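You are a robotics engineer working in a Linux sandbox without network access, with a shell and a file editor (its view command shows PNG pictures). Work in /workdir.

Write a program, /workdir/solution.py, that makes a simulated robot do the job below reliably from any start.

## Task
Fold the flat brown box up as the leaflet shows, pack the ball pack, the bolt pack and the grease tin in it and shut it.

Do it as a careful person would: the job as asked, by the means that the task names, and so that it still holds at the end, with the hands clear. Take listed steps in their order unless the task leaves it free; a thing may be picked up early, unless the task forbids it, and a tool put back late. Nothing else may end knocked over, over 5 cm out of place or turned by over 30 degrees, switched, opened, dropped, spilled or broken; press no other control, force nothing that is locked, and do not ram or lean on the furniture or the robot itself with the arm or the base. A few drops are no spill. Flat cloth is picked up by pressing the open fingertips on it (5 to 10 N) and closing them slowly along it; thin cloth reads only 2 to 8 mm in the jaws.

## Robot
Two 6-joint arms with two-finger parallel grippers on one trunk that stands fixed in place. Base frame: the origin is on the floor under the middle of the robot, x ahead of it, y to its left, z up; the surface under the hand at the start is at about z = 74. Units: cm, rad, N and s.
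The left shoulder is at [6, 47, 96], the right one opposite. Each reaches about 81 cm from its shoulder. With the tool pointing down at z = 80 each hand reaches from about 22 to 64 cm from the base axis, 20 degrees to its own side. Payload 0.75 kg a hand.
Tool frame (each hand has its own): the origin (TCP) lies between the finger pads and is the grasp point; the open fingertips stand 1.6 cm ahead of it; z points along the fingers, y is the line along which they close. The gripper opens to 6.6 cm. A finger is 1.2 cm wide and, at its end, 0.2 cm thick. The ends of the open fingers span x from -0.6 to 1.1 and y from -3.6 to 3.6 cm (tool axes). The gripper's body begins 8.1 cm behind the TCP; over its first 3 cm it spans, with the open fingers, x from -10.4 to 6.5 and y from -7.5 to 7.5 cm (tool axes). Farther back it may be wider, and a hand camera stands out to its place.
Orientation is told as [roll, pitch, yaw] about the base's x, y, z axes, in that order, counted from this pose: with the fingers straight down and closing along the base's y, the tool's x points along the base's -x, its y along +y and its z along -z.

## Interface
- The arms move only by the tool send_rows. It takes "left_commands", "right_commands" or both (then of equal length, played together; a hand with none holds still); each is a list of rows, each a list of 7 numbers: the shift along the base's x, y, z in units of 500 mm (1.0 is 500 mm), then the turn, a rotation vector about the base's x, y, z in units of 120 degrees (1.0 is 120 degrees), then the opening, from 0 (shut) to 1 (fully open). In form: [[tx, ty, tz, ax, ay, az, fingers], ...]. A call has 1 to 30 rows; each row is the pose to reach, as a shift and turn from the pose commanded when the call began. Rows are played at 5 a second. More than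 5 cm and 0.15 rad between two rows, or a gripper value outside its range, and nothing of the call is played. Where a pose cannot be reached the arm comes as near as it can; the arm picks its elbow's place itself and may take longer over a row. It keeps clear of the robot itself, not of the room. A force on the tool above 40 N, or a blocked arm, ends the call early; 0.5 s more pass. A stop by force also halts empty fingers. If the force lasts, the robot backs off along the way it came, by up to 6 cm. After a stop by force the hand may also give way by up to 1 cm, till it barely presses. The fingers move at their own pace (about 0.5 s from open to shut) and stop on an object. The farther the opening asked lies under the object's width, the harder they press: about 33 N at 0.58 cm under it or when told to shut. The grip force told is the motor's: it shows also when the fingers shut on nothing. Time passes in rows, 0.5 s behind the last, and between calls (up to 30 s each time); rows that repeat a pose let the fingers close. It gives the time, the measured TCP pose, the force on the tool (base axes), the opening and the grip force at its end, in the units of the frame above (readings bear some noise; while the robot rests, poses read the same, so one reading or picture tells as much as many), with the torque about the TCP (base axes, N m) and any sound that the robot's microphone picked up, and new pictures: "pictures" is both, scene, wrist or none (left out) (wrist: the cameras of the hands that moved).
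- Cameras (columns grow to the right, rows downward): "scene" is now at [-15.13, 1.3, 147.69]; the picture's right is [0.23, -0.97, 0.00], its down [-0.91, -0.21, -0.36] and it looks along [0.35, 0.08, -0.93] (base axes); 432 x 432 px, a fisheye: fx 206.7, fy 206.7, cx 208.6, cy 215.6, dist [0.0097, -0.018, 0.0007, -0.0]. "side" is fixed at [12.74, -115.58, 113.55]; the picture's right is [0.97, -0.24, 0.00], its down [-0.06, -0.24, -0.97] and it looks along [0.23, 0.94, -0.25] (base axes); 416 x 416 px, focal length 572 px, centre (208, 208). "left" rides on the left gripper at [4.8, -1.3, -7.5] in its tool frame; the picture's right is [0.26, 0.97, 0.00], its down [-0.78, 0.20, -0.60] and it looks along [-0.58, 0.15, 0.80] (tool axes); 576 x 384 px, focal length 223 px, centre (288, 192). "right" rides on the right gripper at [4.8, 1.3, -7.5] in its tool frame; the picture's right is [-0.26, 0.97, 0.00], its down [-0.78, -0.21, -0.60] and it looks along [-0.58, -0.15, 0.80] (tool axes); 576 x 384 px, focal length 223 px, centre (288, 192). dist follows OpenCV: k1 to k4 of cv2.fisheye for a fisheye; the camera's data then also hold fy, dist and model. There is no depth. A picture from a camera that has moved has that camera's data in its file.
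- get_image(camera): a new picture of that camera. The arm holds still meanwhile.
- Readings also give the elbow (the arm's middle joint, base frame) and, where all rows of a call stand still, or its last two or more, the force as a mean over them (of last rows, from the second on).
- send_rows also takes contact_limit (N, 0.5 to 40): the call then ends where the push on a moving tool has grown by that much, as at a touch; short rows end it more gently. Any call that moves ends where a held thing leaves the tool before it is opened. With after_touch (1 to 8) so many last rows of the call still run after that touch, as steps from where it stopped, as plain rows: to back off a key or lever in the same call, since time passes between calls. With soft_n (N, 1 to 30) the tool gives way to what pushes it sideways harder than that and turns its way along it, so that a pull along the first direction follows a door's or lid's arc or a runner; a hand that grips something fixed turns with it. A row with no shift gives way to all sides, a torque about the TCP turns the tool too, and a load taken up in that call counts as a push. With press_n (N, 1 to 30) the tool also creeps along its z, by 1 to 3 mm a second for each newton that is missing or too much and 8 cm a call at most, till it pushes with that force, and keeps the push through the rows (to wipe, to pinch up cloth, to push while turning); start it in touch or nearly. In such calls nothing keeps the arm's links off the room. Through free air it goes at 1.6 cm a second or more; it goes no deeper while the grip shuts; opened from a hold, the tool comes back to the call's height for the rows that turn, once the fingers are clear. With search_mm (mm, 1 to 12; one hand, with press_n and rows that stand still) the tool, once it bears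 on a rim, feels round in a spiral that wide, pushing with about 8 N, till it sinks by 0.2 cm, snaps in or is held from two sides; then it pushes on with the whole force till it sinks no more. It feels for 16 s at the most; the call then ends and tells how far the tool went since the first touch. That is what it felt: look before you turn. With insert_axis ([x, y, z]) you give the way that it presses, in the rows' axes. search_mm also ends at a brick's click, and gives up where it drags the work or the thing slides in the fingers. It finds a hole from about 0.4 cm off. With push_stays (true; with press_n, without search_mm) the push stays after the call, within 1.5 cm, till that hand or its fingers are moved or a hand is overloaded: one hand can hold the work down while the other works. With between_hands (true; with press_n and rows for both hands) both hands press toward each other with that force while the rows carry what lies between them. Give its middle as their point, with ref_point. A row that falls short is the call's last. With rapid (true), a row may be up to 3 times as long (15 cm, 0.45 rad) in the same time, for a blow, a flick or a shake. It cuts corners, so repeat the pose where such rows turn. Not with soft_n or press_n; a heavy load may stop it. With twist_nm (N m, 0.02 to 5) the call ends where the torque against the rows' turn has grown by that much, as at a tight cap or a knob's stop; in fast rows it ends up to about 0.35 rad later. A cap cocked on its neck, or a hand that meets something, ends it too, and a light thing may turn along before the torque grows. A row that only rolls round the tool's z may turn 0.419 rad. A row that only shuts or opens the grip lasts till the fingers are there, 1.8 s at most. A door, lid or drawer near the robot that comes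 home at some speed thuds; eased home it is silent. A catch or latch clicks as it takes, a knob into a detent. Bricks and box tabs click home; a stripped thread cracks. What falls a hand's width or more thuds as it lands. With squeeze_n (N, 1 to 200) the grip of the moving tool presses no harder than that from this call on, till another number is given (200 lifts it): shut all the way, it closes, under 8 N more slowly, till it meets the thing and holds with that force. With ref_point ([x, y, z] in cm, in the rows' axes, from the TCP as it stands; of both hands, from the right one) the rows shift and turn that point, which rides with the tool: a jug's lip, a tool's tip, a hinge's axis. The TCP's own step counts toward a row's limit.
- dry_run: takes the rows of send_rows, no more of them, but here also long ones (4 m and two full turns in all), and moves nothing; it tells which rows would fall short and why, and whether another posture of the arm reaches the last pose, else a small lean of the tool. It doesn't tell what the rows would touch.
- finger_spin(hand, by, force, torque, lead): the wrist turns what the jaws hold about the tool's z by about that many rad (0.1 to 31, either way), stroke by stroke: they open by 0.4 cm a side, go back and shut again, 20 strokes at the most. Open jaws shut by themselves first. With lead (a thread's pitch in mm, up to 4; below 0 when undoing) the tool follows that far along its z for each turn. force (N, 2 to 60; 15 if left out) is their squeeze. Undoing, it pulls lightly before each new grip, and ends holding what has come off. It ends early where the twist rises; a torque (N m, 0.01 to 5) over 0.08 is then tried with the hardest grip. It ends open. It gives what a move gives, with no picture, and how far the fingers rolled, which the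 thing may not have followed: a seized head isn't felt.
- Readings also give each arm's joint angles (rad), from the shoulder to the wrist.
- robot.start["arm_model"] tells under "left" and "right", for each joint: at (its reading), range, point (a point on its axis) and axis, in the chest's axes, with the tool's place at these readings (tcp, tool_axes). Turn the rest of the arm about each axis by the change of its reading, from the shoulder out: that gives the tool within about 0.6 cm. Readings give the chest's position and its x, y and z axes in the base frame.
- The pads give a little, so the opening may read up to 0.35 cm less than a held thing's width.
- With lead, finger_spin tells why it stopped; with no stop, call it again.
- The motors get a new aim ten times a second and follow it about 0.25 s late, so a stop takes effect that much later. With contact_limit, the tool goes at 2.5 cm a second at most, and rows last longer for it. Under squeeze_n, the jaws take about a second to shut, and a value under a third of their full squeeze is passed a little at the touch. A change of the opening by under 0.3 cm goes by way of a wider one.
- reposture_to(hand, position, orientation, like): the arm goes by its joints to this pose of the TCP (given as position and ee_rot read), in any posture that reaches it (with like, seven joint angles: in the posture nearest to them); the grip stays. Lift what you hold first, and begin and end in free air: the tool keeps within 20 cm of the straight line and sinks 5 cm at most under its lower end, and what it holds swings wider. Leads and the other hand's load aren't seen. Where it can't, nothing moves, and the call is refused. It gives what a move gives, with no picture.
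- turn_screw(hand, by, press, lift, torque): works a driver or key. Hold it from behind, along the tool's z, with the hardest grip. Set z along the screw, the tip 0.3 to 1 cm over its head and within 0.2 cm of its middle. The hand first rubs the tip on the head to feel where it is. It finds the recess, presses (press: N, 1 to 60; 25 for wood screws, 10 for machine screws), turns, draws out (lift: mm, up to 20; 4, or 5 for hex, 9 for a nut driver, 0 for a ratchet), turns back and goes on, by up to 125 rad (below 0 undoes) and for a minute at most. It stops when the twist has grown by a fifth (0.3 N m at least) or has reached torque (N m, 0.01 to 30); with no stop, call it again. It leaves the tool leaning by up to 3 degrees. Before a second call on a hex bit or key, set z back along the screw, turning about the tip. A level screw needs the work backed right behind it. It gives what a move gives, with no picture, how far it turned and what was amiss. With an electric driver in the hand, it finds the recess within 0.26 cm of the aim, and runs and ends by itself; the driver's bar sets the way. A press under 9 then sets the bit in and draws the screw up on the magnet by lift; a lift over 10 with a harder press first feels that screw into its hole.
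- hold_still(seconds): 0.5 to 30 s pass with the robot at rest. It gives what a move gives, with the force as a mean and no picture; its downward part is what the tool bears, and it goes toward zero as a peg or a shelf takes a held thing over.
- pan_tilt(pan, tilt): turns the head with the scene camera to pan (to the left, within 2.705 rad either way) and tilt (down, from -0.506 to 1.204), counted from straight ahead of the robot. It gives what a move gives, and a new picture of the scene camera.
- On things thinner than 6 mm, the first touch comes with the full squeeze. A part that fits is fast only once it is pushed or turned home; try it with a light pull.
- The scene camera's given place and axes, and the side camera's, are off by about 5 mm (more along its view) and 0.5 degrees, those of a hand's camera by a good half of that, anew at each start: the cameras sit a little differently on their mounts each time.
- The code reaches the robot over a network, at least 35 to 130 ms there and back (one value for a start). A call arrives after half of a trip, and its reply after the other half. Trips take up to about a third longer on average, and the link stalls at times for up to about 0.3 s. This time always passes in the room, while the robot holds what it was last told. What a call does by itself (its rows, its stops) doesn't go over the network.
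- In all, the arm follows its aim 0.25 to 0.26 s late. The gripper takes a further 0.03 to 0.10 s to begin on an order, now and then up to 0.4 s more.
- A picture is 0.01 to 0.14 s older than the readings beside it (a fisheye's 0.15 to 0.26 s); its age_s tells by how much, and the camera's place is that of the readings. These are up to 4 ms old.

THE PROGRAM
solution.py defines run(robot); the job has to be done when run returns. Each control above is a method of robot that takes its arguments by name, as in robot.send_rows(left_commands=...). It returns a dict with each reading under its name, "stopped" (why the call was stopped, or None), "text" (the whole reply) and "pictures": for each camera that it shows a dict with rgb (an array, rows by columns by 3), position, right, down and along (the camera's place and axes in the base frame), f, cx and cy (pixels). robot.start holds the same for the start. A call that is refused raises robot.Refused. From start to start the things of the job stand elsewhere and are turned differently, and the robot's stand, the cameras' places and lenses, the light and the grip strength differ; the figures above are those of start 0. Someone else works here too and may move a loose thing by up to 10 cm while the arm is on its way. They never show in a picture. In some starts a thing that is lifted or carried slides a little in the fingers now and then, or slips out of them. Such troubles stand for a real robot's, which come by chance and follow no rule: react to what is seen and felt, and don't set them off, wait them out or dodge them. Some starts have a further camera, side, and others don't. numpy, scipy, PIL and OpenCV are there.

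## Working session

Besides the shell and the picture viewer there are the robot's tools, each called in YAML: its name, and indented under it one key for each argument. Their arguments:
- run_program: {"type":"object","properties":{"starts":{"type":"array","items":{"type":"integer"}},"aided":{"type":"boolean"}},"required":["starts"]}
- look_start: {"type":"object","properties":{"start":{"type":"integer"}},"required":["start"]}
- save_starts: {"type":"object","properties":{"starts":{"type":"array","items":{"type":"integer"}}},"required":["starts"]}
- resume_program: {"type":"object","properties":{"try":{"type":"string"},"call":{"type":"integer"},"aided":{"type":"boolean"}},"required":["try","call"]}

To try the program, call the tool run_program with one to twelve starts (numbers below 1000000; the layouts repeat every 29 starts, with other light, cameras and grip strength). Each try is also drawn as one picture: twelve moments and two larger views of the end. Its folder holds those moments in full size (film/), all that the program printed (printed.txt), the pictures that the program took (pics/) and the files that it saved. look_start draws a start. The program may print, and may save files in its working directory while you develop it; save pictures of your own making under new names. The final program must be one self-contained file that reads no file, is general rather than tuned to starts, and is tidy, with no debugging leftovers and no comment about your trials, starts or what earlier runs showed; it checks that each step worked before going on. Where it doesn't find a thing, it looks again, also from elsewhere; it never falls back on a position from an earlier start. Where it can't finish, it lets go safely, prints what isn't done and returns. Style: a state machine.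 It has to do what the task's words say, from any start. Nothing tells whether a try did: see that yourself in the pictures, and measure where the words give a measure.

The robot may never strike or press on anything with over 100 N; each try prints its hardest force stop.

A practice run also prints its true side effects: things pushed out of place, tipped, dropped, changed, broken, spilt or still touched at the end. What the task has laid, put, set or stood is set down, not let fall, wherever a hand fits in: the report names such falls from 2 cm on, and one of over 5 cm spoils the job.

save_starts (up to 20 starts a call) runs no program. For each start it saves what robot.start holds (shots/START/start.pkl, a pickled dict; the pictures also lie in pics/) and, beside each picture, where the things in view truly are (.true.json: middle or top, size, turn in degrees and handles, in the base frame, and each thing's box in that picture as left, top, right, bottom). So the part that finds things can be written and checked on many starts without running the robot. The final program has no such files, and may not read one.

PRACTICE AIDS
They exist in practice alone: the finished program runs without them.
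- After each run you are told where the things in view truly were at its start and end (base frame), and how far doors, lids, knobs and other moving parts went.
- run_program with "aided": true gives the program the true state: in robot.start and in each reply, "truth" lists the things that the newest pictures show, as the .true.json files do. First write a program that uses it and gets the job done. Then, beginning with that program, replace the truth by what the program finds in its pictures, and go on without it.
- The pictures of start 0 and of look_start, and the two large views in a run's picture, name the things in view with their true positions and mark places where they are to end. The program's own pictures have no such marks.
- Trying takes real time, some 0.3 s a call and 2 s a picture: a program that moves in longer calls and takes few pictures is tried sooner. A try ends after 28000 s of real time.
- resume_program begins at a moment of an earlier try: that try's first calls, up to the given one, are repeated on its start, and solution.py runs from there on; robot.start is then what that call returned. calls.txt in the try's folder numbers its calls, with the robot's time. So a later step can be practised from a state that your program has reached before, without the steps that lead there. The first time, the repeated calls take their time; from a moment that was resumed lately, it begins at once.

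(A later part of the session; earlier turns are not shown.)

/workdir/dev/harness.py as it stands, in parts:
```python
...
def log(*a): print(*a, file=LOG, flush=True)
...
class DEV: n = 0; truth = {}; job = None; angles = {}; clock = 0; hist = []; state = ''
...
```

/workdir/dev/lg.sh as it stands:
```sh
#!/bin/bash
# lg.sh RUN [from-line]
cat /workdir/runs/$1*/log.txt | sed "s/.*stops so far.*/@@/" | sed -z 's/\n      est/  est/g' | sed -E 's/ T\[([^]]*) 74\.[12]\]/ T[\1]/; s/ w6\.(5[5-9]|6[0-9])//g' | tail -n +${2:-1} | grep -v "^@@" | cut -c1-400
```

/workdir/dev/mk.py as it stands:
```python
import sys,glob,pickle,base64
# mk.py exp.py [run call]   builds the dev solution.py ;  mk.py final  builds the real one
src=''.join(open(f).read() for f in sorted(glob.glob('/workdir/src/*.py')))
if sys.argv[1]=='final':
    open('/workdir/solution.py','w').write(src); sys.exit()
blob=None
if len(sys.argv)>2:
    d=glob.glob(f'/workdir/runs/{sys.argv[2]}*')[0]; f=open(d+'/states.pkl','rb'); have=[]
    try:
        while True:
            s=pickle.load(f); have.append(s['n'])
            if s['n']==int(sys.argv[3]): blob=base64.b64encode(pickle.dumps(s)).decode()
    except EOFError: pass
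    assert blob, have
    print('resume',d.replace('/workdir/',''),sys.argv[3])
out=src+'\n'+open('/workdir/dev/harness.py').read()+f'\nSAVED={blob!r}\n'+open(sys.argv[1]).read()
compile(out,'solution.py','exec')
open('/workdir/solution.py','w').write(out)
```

```bash
cd /workdir; dev/lg.sh 055_start18 | cut -c1-260 | sed -E 's/ FS=[^ ]* NS=[^ ]*//; s/ FBE=[^ ]* NBE=[^ ]*//' | tail -n +17 | head -52
```

```text
185 favours {'wall top': 42} {'wall top': 2} -> 0.86
186 t=330 |l [-0.07 13.12 4.58] d[-0.07 -0.29 0.13] e0.8 F[-1 4 -4] |r [0.29 -3.67 0.35] d[0.11 -0.31 -0.06] e0.4 F[0 0 24]  est[37.3 0.5] 1.6 T[37.4 0.1] 2 FFE=84/85 NFE=84/85 FW=0/11 WT=11/12 IW=0/33
187 t=334 |l [0.52 5.59 5.84] d[0.52 0.13 0.16] e1.2 F[-2 8 0]  est[37.3 0.5] 1.6 T[37.4 0.0] 1 FFE=84/89 NFE=84/89 FW=0/85 WT=11/12 IW=0/19
189 t=346 |l [0.02 10.71 12.36] d[0.02 0.05 -0.04] e0.2 F[-0 0 -3]  est[37.3 0.5] 1.6 T[37.4 0.0] 1 FFE=84/86 NFE=84/86 FW=0/49 WT=11/2 IW=0/19
190 favours {'front wall': 20.0, 'wall top': 2.4000000000000004, 'inner wall': 6.0} {'front wall': 5.0, 'wall top': 0.6000000000000001, 'inner wall': 1.5} -> 0.6
190 favours {'front wall': 35.0, 'wall top': 4.199999999999999, 'inner wall': 10.5} {'front wall': 20.0, 'wall top': 2.4000000000000004, 'inner wall': 6.0} -> 0.7
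190 favours {'front wall': 50, 'wall top': 6, 'inner wall': 15} {'front wall': 35.0, 'wall top': 4.199999999999999, 'inner wall': 10.5} -> 0.82
190 see left 1 est[37.4 0.4] 1.6 T[37.4 0.0] 1 FFE=84/86 NFE=84/86 FW=48/49 WT=6/2 IW=16/19
191 peek scene est[37.4 0.4] 1.6 T[37.4 0.0] 1 FFE=84/86 NFE=84/86 FW=48/49 WT=6/2 IW=16/19
== roll the front wall over the ears 191 t=346
192 t=349 |l [-0.01 15.06 4.77] d[-0.01 -0.12 -0.10] e0.4 F[-3 2 4] w3.02  est[37.4 0.4] 1.6 T[37.4 0.0] 1 FFE=84/86 NFE=84/86 FW=48/49 WT=6/2 IW=16/19
193 t=353 |l [0.24 7.69 5.45] d[0.24 0.23 0.17] e0.5 F[1 3 8] w2.78  est[37.4 0.4] 1.6 T[37.4 0.0] 1 FFE=84/90 NFE=84/90 FW=48/90 WT=6/28 IW=16/43
194   ! stopped in row 7 (left hand): the held thing left the tool; the commanded pose is now the measured one
195 t=357 |l [0.33 7.54 4.29] d[0.33 0.12 0.02] e0.7 F[5 -2 10] w2.35 |r [0.17 -3.66 0.34] d[0.15 -0.37 -0.07] e0.5 F[-3 -4 22]  est[37.4 0.4] 1.6 T[37.4 0.0] 1 FFE=84/89 NFE=84/89 FW=58/86 WT=58/86 IW=58/39
195 t=357 |l [0.33 7.54 4.29] d[0.33 0.12 0.02] e0.7 F[5 -2 10] w2.35  est[37.4 0.4] 1.6 T[37.4 0.0] 1 FFE=84/89 NFE=84/89 FW=58/86 WT=58/86 IW=58/39
196 t=360 |r [-0.02 -14.22 9.87] d[-0.02 -0.22 -0.13] e0.2 F[4 4 -0]  est[37.4 0.4] 1.6 T[37.4 0.0] 1 FFE=84/89 NFE=84/89 FW=58/86 WT=58/86 IW=58/40
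197 t=361 |l [-0.04 6.74 2.95] d[-0.04 -0.02 -0.04] e0.3 F[-4 4 4] w3.28  est[37.4 0.4] 1.6 T[37.3 0.1] 2 FFE=84/90 NFE=84/90 FW=58/90 WT=58/97 IW=58/38
198 peek scene est[37.4 0.4] 1.6 T[37.3 0.1] 2 FFE=84/90 NFE=84/90 FW=58/90 WT=58/97 IW=58/38
== lock its tabs 198 t=361
199 t=363 |l [-0.17 6.93 0.77] d[-0.17 0.21 -0.23] e0.4 F[-1 5 4] w4.54  est[37.4 0.4] 1.6 T[37.2 0.9] 2 FFE=84/89 NFE=84/89 FW=58/84 WT=58/74 IW=58/51
200 t=365 |l [-0.04 7.82 0.77] d[-0.04 0.02 -0.23] e0.4 F[4 -7 -3] w4.47  est[37.4 0.4] 1.6 T[37.3 1.7] 2 FFE=84/89 NFE=84/89 FW=58/83 WT=58/69 IW=58/58
201 t=367 |l [0.12 5.91 0.44] d[0.12 0.12 -0.26] e0.4 F[-4 6 2] w5.34  est[37.4 0.4] 1.6 T[37.5 -2.4] 1 FFE=84/87 NFE=84/87 FW=58/53 WT=58/52 IW=58/27
202 t=369 |l [-0.07 6.58 2.40] d[-0.07 -1.22 1.40] e2.1 F[1 -8 8] w0.41  est[37.4 0.4] 1.6 T[37.4 -1.9 74.3] 0 tilt1 FFE=84/89 NFE=84/89 FW=58/80 WT=58/7 IW=58/16
203 t=372 |l [-0.00 7.51 1.97] d[-0.00 -0.29 0.87] e0.7 F[-2 1 3] w1.06  est[37.4 0.4] 1.6 T[37.4 -1.5] 1 FFE=84/88 NFE=84/88 FW=58/70 WT=58/16 IW=58/18
204 t=373 |r [0.00 -16.02 1.96] d[0.00 -0.02 0.09] e0.5 F[1 1 1]  est[37.4 0.4] 1.6 T[37.4 -1.5] 0 FFE=84/88 NFE=84/88 FW=90/71 WT=90/15 IW=90/18
205 see right -1 est[37.4 0.4] 1.6 T[37.4 -1.5] 0 FFE=84/88 NFE=84/88 FW=90/71 WT=90/15 IW=90/18
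206 see scene 1 est[37.5 -1.2] 0.2 T[37.4 -1.5] 0 FFE=84/88 NFE=84/88 FW=89/71 WT=89/15 IW=90/18
206 see right 1 est[37.5 -1.1] 0.3 T[37.4 -1.5] 0 FFE=84/88 NFE=84/88 FW=89/71 WT=89/15 IW=90/18
207 t=376 |r [-0.05 -15.92 0.24] d[-0.05 0.08 -0.13] e0.1 F[3 2 12]  est[37.5 -1.1] 0.3 T[37.4 -1.5] 0 FFE=84/88 NFE=84/88 FW=89/71 WT=89/15 IW=90/18
208 t=378 |l [0.00 8.94 0.91] d[0.00 -0.06 -0.09] e0.2 F[4 -6 -3]  est[37.5 -1.1] 0.3 T[37.4 -1.5] 0 FFE=84/87 NFE=84/87 FW=89/47 WT=89/29 IW=90/23
209 t=379 |l [0.20 9.05 9.77] d[0.20 0.05 -0.23] e0.3 F[0 -1 -3]  est[37.5 -1.1] 0.3 T[37.4 -1.5] 0 FFE=84/87 NFE=84/87 FW=89/47 WT=89/29 IW=90/23
210 favours {'front wall': 35.800000000000004, 'wall top': 35.800000000000004, 'inner wall': 35.800000000000004} {'front wall': 8.950000000000001, 'wall top': 8.950000000000001, 'inner wall': 8.950000000000001} -> 0.98
210 favours {'front wall': 62.65, 'wall top': 62.65, 'inner wall': 62.65} {'front wall': 35.800000000000004, 'wall top': 35.800000000000004, 'inner wall': 35.800000000000004} -> 0.05
210 favours {'front wall': 89.5, 'wall top': 89.5, 'inner wall': 89.5} {'front wall': 35.800000000000004, 'wall top': 35.800000000000004, 'inner wall': 35.800000000000004} -> 0.01
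210 see left 1 est[37.4 -1.0] 0.3 T[37.4 -1.5] 0 FFE=84/87 NFE=84/87 FW=30/47 WT=34/29 IW=36/23
== TROUBLE lock its tabs 210 the front wall isn't up
211 t=381 |l [0.22 8.83 9.88] d[0.01 -0.03 0.12] e0.2 F[0 -2 -3]  est[37.4 -1.0] 0.3 T[37.4 -1.5] 0 FFE=84/87 NFE=84/87 FW=30/47 WT=34/29 IW=36/23
212 t=383 |l [0.13 9.02 13.78] d[-0.08 0.16 0.01] e0.1 F[-1 -0 -3]  est[37.4 -1.0] 0.3 T[37.4 -1.5] 0 FFE=84/87 NFE=84/87 FW=30/47 WT=34/29 IW=36/23
213 t=384 |l [-2.03 12.90 15.98] d[-0.27 0.04 -0.02] e0.3 F[4 -7 0]  est[37.4 -1.0] 0.3 T[37.4 -1.5] 0 FFE=84/87 NFE=84/87 FW=30/47 WT=34/29 IW=36/23
214 t=386 |r [-0.03 -16.11 0.24] d[-0.06 0.06 -0.13] e0.3 F[-1 -0 5]  est[37.4 -1.0] 0.3 T[37.4 -1.5] 0 FFE=84/87 NFE=84/87 FW=30/47 WT=34/29 IW=36/23
215 t=387 |r [0.02 -16.59 8.95] d[-0.01 0.10 -0.05] e0.1 F[-1 -1 -3]  est[37.4 -1.0] 0.3 T[37.4 -1.5] 0 FFE=84/87 NFE=84/87 FW=30/47 WT=34/29 IW=36/23
216 t=389 |r [-2.15 -20.49 15.76] d[-0.15 0.19 -0.24] e0.1 F[3 4 -1]  est[37.4 -1.0] 0.3 T[37.4 -1.5] 0 FFE=84/87 NFE=84/87 FW=30/47 WT=34/29 IW=36/23
217 t=394 |l [-1.35 30.97 22.12] d[-0.08 -0.00 0.12] e0.3 F[4 -3 0] |r [-1.71 -36.90 21.95] d[-0.08 0.13 -0.05] e0.5 F[6 3 0]  est[37.4 -1.0] 0.3 T[37.4 -1.5] 0 FFE=84/87 NFE=84/87 FW=30/47 WT=34/29 IW=36/23
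218 see scene 1 est[37.5 -1.3] 0.7 T[37.4 -1.5] 0 FFE=84/87 NFE=84/87 FW=34/47 WT=34/29 IW=36/23
218 search -> 1.0
219 t=398 |l [-1.69 17.03 14.75] d[0.08 0.01 -0.25] e0.5 F[2 -1 2] |r [-0.15 -18.16 14.92] d[0.08 -0.16 -0.08] e0.5 F[-4 -3 1]  est[37.5 -1.3] 0.7 T[37.4 -1.5] 0 FFE=84/87 NFE=84/87 FW=34/47 WT=34/29 IW=36/23
221 see left 1 est[37.5 -1.3] 0.5 T[37.4 -1.5] 0 FFE=84/87 NFE=84/87 FW=37/47 WT=36/29 IW=39/23
221 see right 1 est[37.4 -1.3] 0.5 T[37.4 -1.5] 0 FFE=85/87 NFE=84/87 FW=38/47 WT=35/29 IW=38/23
== roll the front wall over the ears 221 t=398
222 t=402 |r [-0.09 -3.35 1.97] d[-0.09 -0.05 0.05] e0.6 F[1 0 2]  est[37.4 -1.3] 0.5 T[37.4 -1.5] 0 FFE=85/87 NFE=84/87 FW=38/47 WT=35/29 IW=38/23
223 see right 0 est[37.4 -1.3] 0.5 T[37.4 -1.5] 0 FFE=85/87 NFE=84/87 FW=38/47 WT=35/29 IW=38/23
224 t=404 |r [-0.13 -3.47 0.34] d[-0.13 -0.17 -0.07] e0.5 F[-1 1 22]  est[37.4 -1.3] 0.5 T[37.4 -1.5] 0 FFE=85/87 NFE=84/87 FW=38/47 WT=35/29 IW=38/23
```

```bash
cd /workdir; dev/lg.sh 055_start18 | cut -c1-260 | sed -E 's/ FS=[^ ]* NS=[^ ]*//; s/ FBE=[^ ]* NBE=[^ ]*//; s/ FFE=[^ ]* NFE=[^ ]*//; s/est\[[^]]*\] [^ ]* //; s/ d\[[^]]*\] e[^ ]*//g' | awk '/^224/,0' | grep -v "favours\||r \[[^|]*$" | head -60
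cat > dev/e26.py <<'E'
def experiment(j):
    r=j.robot
    def go(ws,dz=0.0,**k):
        t=DEV.clock
        a=r.send_rows(right_commands=[[0,0,dz*(i+1)/50,0,0,0,w/6.6] for i,w in enumerate(ws)],pictures='none',**k)
        log(ws,dz,k,'dt %.2f'%(a['clock']-t),'w',a['right_grip_width'],a['stopped'])
    go([3.3]*3)
    for dz in (0,0.5,-0.5):
        go([3.3],dz); go([3.45],dz); go([3.3],dz); go([2.8],dz); go([3.3],dz)
    for dz in (1,-1):
      for lim in (0.5,1,2):
        go([3.3]*3); go([3.45]*3,dz,contact_limit=lim)
        go([3.3]*3); go([3.3,3.2,3.1,3.0,2.9,2.8],dz/2,contact_limit=lim)
    go([3.3]*3); go([3.3,3.2,3.1,3.0,2.9,2.8],0.3); go([3.3]*6,-0.3); go([3.3]*6,0.3); go([3.4]*6,-0.3)
E
python3 dev/mk.py dev/e26.py
```

```text
225 t=407 |l [0.02 11.35 5.15] F[-3 2 3]  T[37.4 -1.5] 0 FW=38/45 WT=35/30 IW=38/24
226 t=410 |l [0.31 8.81 4.40] F[-4 10 1] w5.46  T[37.4 -1.6] 0 FW=38/46 WT=35/43 IW=38/47
227 t=413 |l [0.35 8.60 3.59] F[-2 8 6] w5.17  T[37.4 -1.6] 0 FW=58/46 WT=58/49 IW=58/59
229 t=418 |l [-0.16 6.70 3.03] F[-5 6 4] w4.95  T[36.8 -3.4] 0 FW=58/51 WT=58/44 IW=58/76
230 peek scene T[36.8 -3.4] 0 FW=58/51 WT=58/44 IW=58/76
== lock its tabs 230 t=418
231 t=419 |l [0.13 6.32 2.75] F[-8 10 20] w4.76  T[37.1 -3.7] 0 FW=58/57 WT=58/35 IW=58/86
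232 t=421 |l [0.26 6.46 2.73] F[4 -9 6] w4.75  T[37.1 -3.7] -1 FW=58/56 WT=58/35 IW=58/86
233 t=423 |l [-0.01 5.68 0.78] F[-6 7 2] w5.66  T[37.0 -4.3] 0 FW=58/51 WT=58/35 IW=58/47
234 t=425 |l [-0.12 6.80 2.26] F[3 -7 4] w0.94  T[37.6 -3.8 74.4] 2 tilt2 FW=58/72 WT=58/12 IW=58/27
235 t=428 |l [-0.01 7.53 1.71] F[1 -1 1] w1.54  T[37.4 -3.5] 1 FW=58/64 WT=58/12 IW=58/33
237 see right -1 T[37.4 -3.4] 1 FW=90/64 WT=90/12 IW=90/33
238 see scene 1 T[37.4 -3.4] 1 FW=89/64 WT=89/12 IW=90/33
238 see right 1 T[37.4 -3.4] 1 FW=89/64 WT=89/12 IW=90/33
240 t=434 |l [-0.00 8.86 1.28] F[5 -7 -3]  T[37.4 -3.4] 1 FW=89/51 WT=89/26 IW=90/36
241 t=435 |l [0.09 8.93 10.15] F[-1 2 -4]  T[37.4 -3.4] 1 FW=89/51 WT=89/26 IW=90/36
242 see left 1 T[37.4 -3.4] 1 FW=51/51 WT=57/26 IW=62/36
== TROUBLE lock its tabs 242 the front wall isn't up
243 t=437 |l [0.21 8.69 10.22] F[0 -1 -3]  T[37.4 -3.4] 1 FW=51/51 WT=57/26 IW=62/36
244 t=439 |l [0.18 8.78 14.09] F[-1 0 -4]  T[37.4 -3.4] 1 FW=51/51 WT=57/26 IW=62/36
245 t=440 |l [-1.69 12.76 15.96] F[5 -7 -0]  T[37.4 -3.4] 1 FW=51/51 WT=57/26 IW=62/36
250 see scene 1 T[37.4 -3.4] 1 FW=48/50 WT=57/26 IW=63/36
250 search -> 1.0
253 see left 1 T[37.4 -3.4] 1 FW=48/50 WT=57/26 IW=63/36
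253 see right 1 T[37.4 -3.4] 1 FW=49/50 WT=57/26 IW=63/36
== roll the front wall over the ears 253 t=454
255 see right 0 T[37.4 -3.4] 1 FW=49/50 WT=57/26 IW=63/36
257 t=464 |l [-0.04 11.18 5.08] F[-2 3 4]  T[37.4 -3.4] 1 FW=49/39 WT=57/41 IW=63/50
258 t=466 |l [0.20 7.75 5.02] F[0 2 -0] w2.45  T[37.4 -3.4] 1 FW=49/89 WT=57/47 IW=63/50
259 t=470 |l [-0.07 7.65 3.81] F[-1 2 6] w2.25  T[37.3 -3.4] 1 FW=58/86 WT=58/71 IW=58/72
261 t=474 |l [-0.08 6.73 3.00] F[-4 6 4] w3.24  T[37.4 -3.6] 1 FW=58/86 WT=58/70 IW=58/70
262 peek scene T[37.4 -3.6] 1 FW=58/86 WT=58/70 IW=58/70
== lock its tabs 262 t=474
263 t=475 |l [-0.18 6.81 0.95] F[-4 6 4] w3.47  T[37.3 -3.2] 1 FW=58/87 WT=58/74 IW=58/77
264 t=477 |l [0.04 7.69 0.97] F[3 -5 0] w0.85  T[37.5 -3.5 74.3] 1 tilt1 FW=58/90 WT=58/70 IW=58/110
265 t=480 |l [-0.17 8.17 0.61] F[0 1 1] w0.88  T[37.3 -3.0 74.3] 1 FW=58/90 WT=58/75 IW=58/105
267 see right 1 T[37.3 -3.1 74.3] 1 tilt1 FW=90/90 WT=90/75 IW=90/105
269 t=485 |l [0.04 8.90 0.96] F[4 -8 -3]  T[37.3 -3.1] 1 FW=90/90 WT=90/74 IW=90/105
270 t=486 |l [-0.02 9.14 9.80] F[-0 2 -3]  T[37.3 -3.1] 1 FW=90/90 WT=90/74 IW=90/105
271 see left 1 T[37.3 -3.1] 1 FW=90/90 WT=89/74 IW=90/105
272 t=491 |l [0.14 7.57 6.76] F[1 -1 2] w0.01  T[37.3 -3.1] 1 FW=90/90 WT=89/74 IW=90/105
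273   ! heard: click, click
273 t=494 |l [-0.01 7.73 5.72] F[-1 1 5] w0.01  T[37.3 -3.1] 1 FW=90/90 WT=89/87 IW=90/93
276 see left 1 T[37.3 -3.1] 1 FW=89/90 WT=89/87 IW=90/93
276 see scene 1 T[37.3 -3.1] 1 FW=89/90 WT=90/87 IW=90/93
277 peek scene T[37.3 -3.1] 1 FW=89/90 WT=90/87 IW=90/93
END 277 t=495 T[37.3 -3.1] 1 FW=89/90 WT=90/87 IW=90/93
```

run_program:
  starts: [18]
  aided: true

```text
start 18: the program ran to its end; ended at 54 s after 45 calls; force stops 0; side effects: none; picture: runs/056_start18/film.png
truly, at the start (base frame, cm): flat brown box middle [45.2, -8.1, 74.1], turned -172.0 degrees; ball pack middle [33.9, 22.5, 75.0], turned -78.0 degrees; flat brown box inside top [45.2, -8.3, 74.3], turned -172.0 degrees; bolt pack middle [39.7, 14.8, 75.0], turned -101.0 degrees; grease tin middle [61.4, 27.2, 75.0], turned 112.0 degrees; flat brown box right side middle [34.0, -9.7, 74.1], turned to -0.0 degrees (shut 90.0, open 0.0); flat brown box right front ear middle [32.5, 0.9, 74.1], turned to -0.0 degrees (shut 90.0, open 0.0); flat brown box front wall middle [43.7, 2.6, 74.1], turned to -0.0 degrees (shut 90.0, open 0.0); flat brown box wall top middle [43.2, 5.6, 74.1], turned to -0.0 degrees (shut 90.0, open 0.0); flat brown box right back ear middle [35.5, -20.3, 74.1], turned to 0.0 degrees (shut 90.0, open 0.0); flat brown box inner wall middle [42.8, 8.5, 74.1], turned to -0.0 degrees (shut 90.0, open 0.0); flat brown box back wall middle [46.7, -18.8, 74.1], turned to -0.0 degrees (shut 90.0, open 0.0); flat brown box left side middle [56.4, -6.5, 74.1], turned to -0.0 degrees (shut 90.0, open 0.0); flat brown box left front ear middle [54.9, 4.1, 74.1], turned to -0.0 degrees (shut 90.0, open 0.0); flat brown box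 right lid wing middle [38.1, -30.8, 74.1], turned to 0.0 degrees (shut 90.0, open 0.0); flat brown box left back ear middle [57.9, -17.1, 74.1], turned to 0.0 degrees (shut 90.0, open 0.0)
truly, at the end (base frame, cm): flat brown box middle [45.2, -8.1, 74.1], turned -172.0 degrees; ball pack middle [33.9, 22.5, 75.0], turned -78.0 degrees; flat brown box inside top [45.2, -8.3, 74.3], turned -172.0 degrees; bolt pack middle [39.7, 14.8, 75.0], turned -101.0 degrees; grease tin middle [61.4, 27.2, 75.0], turned 112.0 degrees; flat brown box right side middle [34.0, -9.7, 74.1], turned to -0.0 degrees (shut 90.0, open 0.0); flat brown box right front ear middle [32.5, 0.9, 74.1], turned to -0.0 degrees (shut 90.0, open 0.0); flat brown box front wall middle [43.7, 2.6, 74.1], turned to -0.0 degrees (shut 90.0, open 0.0); flat brown box wall top middle [43.2, 5.6, 74.1], turned to -0.0 degrees (shut 90.0, open 0.0); flat brown box right back ear middle [35.5, -20.3, 74.1], turned to 0.0 degrees (shut 90.0, open 0.0); flat brown box inner wall middle [42.8, 8.5, 74.1], turned to -0.0 degrees (shut 90.0, open 0.0); flat brown box back wall middle [46.7, -18.8, 74.1], turned to -0.0 degrees (shut 90.0, open 0.0); flat brown box left side middle [56.4, -6.5, 74.1], turned to -0.0 degrees (shut 90.0, open 0.0); flat brown box left front ear middle [54.9, 4.1, 74.1], turned to -0.0 degrees (shut 90.0, open 0.0); flat brown box right lid wing middle [38.1, -30.8, 74.1], turned to 0.0 degrees (shut 90.0, open 0.0); flat brown box left back ear middle [57.9, -17.1, 74.1], turned to 0.0 degrees (shut 90.0, open 0.0)
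truly, parts that move: flat brown box right side turns from 90 (shut) to 0 (open) degrees: -0 at the start, -0 to -0 on the way, -0 at the end; flat brown box right front ear turns from 90 (shut) to 0 (open) degrees: -0 at the start, -0 to -0 on the way, -0 at the end; flat brown box front wall turns from 90 (shut) to 0 (open) degrees: -0 at the start, -0 to -0 on the way, -0 at the end; flat brown box wall top turns from 90 (shut) to 0 (open) degrees: -0 at the start, -0 to -0 on the way, -0 at the end; flat brown box right back ear turns from 90 (shut) to 0 (open) degrees: 0 at the start, 0 to 0 on the way, 0 at the end; flat brown box inner wall turns from 90 (shut) to 0 (open) degrees: -0 at the start, -0 to -0 on the way, -0 at the end; flat brown box back wall turns from 90 (shut) to 0 (open) degrees: -0 at the start, -0 to -0 on the way, -0 at the end; flat brown box left side turns from 90 (shut) to 0 (open) degrees: -0 at the start, -0 to -0 on the way, -0 at the end
```

```bash
cd /workdir; grep -v "stops so far\|  !" runs/056_start18/log.txt | cut -c1-170
```

```text
[3.3, 3.3, 3.3] 0.0 {} dt 1.40 w 3.29 None
[3.3] 0 {} dt 0.80 w 3.29 None
[3.45] 0 {} dt 1.30 w 3.47 None
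[3.3] 0 {} dt 1.20 w 3.26 None
[2.8] 0 {} dt 1.00 w 2.76 None
[3.3] 0 {} dt 1.00 w 3.24 None
[3.3] 0.5 {} dt 0.80 w 3.24 None
[3.45] 0.5 {} dt 1.20 w 3.44 None
[3.3] 0.5 {} dt 1.30 w 3.29 None
[2.8] 0.5 {} dt 0.80 w 2.78 None
[3.3] 0.5 {} dt 1.30 w 3.25 None
[3.3] -0.5 {} dt 0.70 w 3.25 None
[3.45] -0.5 {} dt 1.30 w 3.47 None
[3.3] -0.5 {} dt 1.30 w 3.28 None
[2.8] -0.5 {} dt 1.30 w 2.74 None
[3.3] -0.5 {} dt 1.20 w 3.29 None
[3.3, 3.3, 3.3] 0.0 {} dt 1.20 w 3.29 None
[3.45, 3.45, 3.45] 1 {'contact_limit': 0.5} dt 0.90 w 3.49 stopped in row 1 (right hand): the force on the tool changed by as much as was asked; the commanded pose now li
[3.3, 3.3, 3.3] 0.0 {} dt 1.10 w 3.27 None
[3.3, 3.2, 3.1, 3.0, 2.9, 2.8] 0.5 {'contact_limit': 0.5} dt 1.00 w 3.27 stopped in row 2 (right hand): the force on the tool changed by as much as was asked; the command
[3.3, 3.3, 3.3] 0.0 {} dt 1.10 w 3.27 None
[3.45, 3.45, 3.45] 1 {'contact_limit': 1} dt 0.90 w 3.5 stopped in row 1 (right hand): the force on the tool changed by as much as was asked; the commanded pose now lies 
[3.3, 3.3, 3.3] 0.0 {} dt 1.20 w 3.28 None
[3.3, 3.2, 3.1, 3.0, 2.9, 2.8] 0.5 {'contact_limit': 1} dt 0.90 w 3.28 stopped in row 2 (right hand): the force on the tool changed by as much as was asked; the commanded
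[3.3, 3.3, 3.3] 0.0 {} dt 1.20 w 3.28 None
[3.45, 3.45, 3.45] 1 {'contact_limit': 2} dt 1.00 w 3.49 stopped in row 1 (right hand): the force on the tool changed by as much as was asked; the commanded pose now lies
[3.3, 3.3, 3.3] 0.0 {} dt 1.20 w 3.25 None
[3.3, 3.2, 3.1, 3.0, 2.9, 2.8] 0.5 {'contact_limit': 2} dt 1.00 w 3.25 stopped in row 2 (right hand): the force on the tool changed by as much as was asked; the commanded
[3.3, 3.3, 3.3] 0.0 {} dt 1.10 w 3.25 None
[3.45, 3.45, 3.45] -1 {'contact_limit': 0.5} dt 0.90 w 3.43 stopped in row 1 (right hand): the force on the tool changed by as much as was asked; the commanded pose now l
[3.3, 3.3, 3.3] 0.0 {} dt 1.20 w 3.38 None
[3.3, 3.2, 3.1, 3.0, 2.9, 2.8] -0.5 {'contact_limit': 0.5} dt 1.00 w 3.22 stopped in row 2 (right hand): the force on the tool changed by as much as was asked; the comman
[3.3, 3.3, 3.3] 0.0 {} dt 1.20 w 3.22 None
[3.45, 3.45, 3.45] -1 {'contact_limit': 1} dt 1.10 w 3.44 stopped in row 2 (right hand): the force on the tool changed by as much as was asked; the commanded pose now lie
[3.3, 3.3, 3.3] 0.0 {} dt 1.20 w 3.26 None
[3.3, 3.2, 3.1, 3.0, 2.9, 2.8] -0.5 {'contact_limit': 1} dt 1.10 w 3.03 stopped in row 3 (right hand): the force on the tool changed by as much as was asked; the commande
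[3.3, 3.3, 3.3] 0.0 {} dt 1.70 w 3.25 None
[3.45, 3.45, 3.45] -1 {'contact_limit': 2} dt 1.00 w 3.44 stopped in row 1 (right hand): the force on the tool changed by as much as was asked; the commanded pose now lie
[3.3, 3.3, 3.3] 0.0 {} dt 1.40 w 3.22 None
[3.3, 3.2, 3.1, 3.0, 2.9, 2.8] -0.5 {'contact_limit': 2} dt 1.10 w 3.04 stopped in row 3 (right hand): the force on the tool changed by as much as was asked; the commande
[3.3, 3.3, 3.3] 0.0 {} dt 1.70 w 3.27 None
[3.3, 3.2, 3.1, 3.0, 2.9, 2.8] 0.3 {} dt 2.30 w 2.76 None
[3.3, 3.3, 3.3, 3.3, 3.3, 3.3] -0.3 {} dt 1.70 w 3.25 None
[3.3, 3.3, 3.3, 3.3, 3.3, 3.3] 0.3 {} dt 1.90 w 3.25 None
[3.4, 3.4, 3.4, 3.4, 3.4, 3.4] -0.3 {} dt 1.80 w 3.39 None
END 45 t=54 est[40.0 0.0] 0.0 T[45.2 -8.1 74.1] 8
```

```bash
cd /workdir; ls; wc -l src/*; ls runs | tail -8
```

```text
dev
pics
runs
sheet.py
shots
solution.py
src
start0
tools.py
v
  149 src/a_geom.py
  141 src/b_arm.py
  338 src/c_track.py
  114 src/d_rig.py
   82 src/e_items.py
  644 src/f_job.py
   56 src/g_run.py
 1524 total
053_start3
053_start4
053_start7
053_start8
053_start9
054_start18
055_start18
056_start18
```

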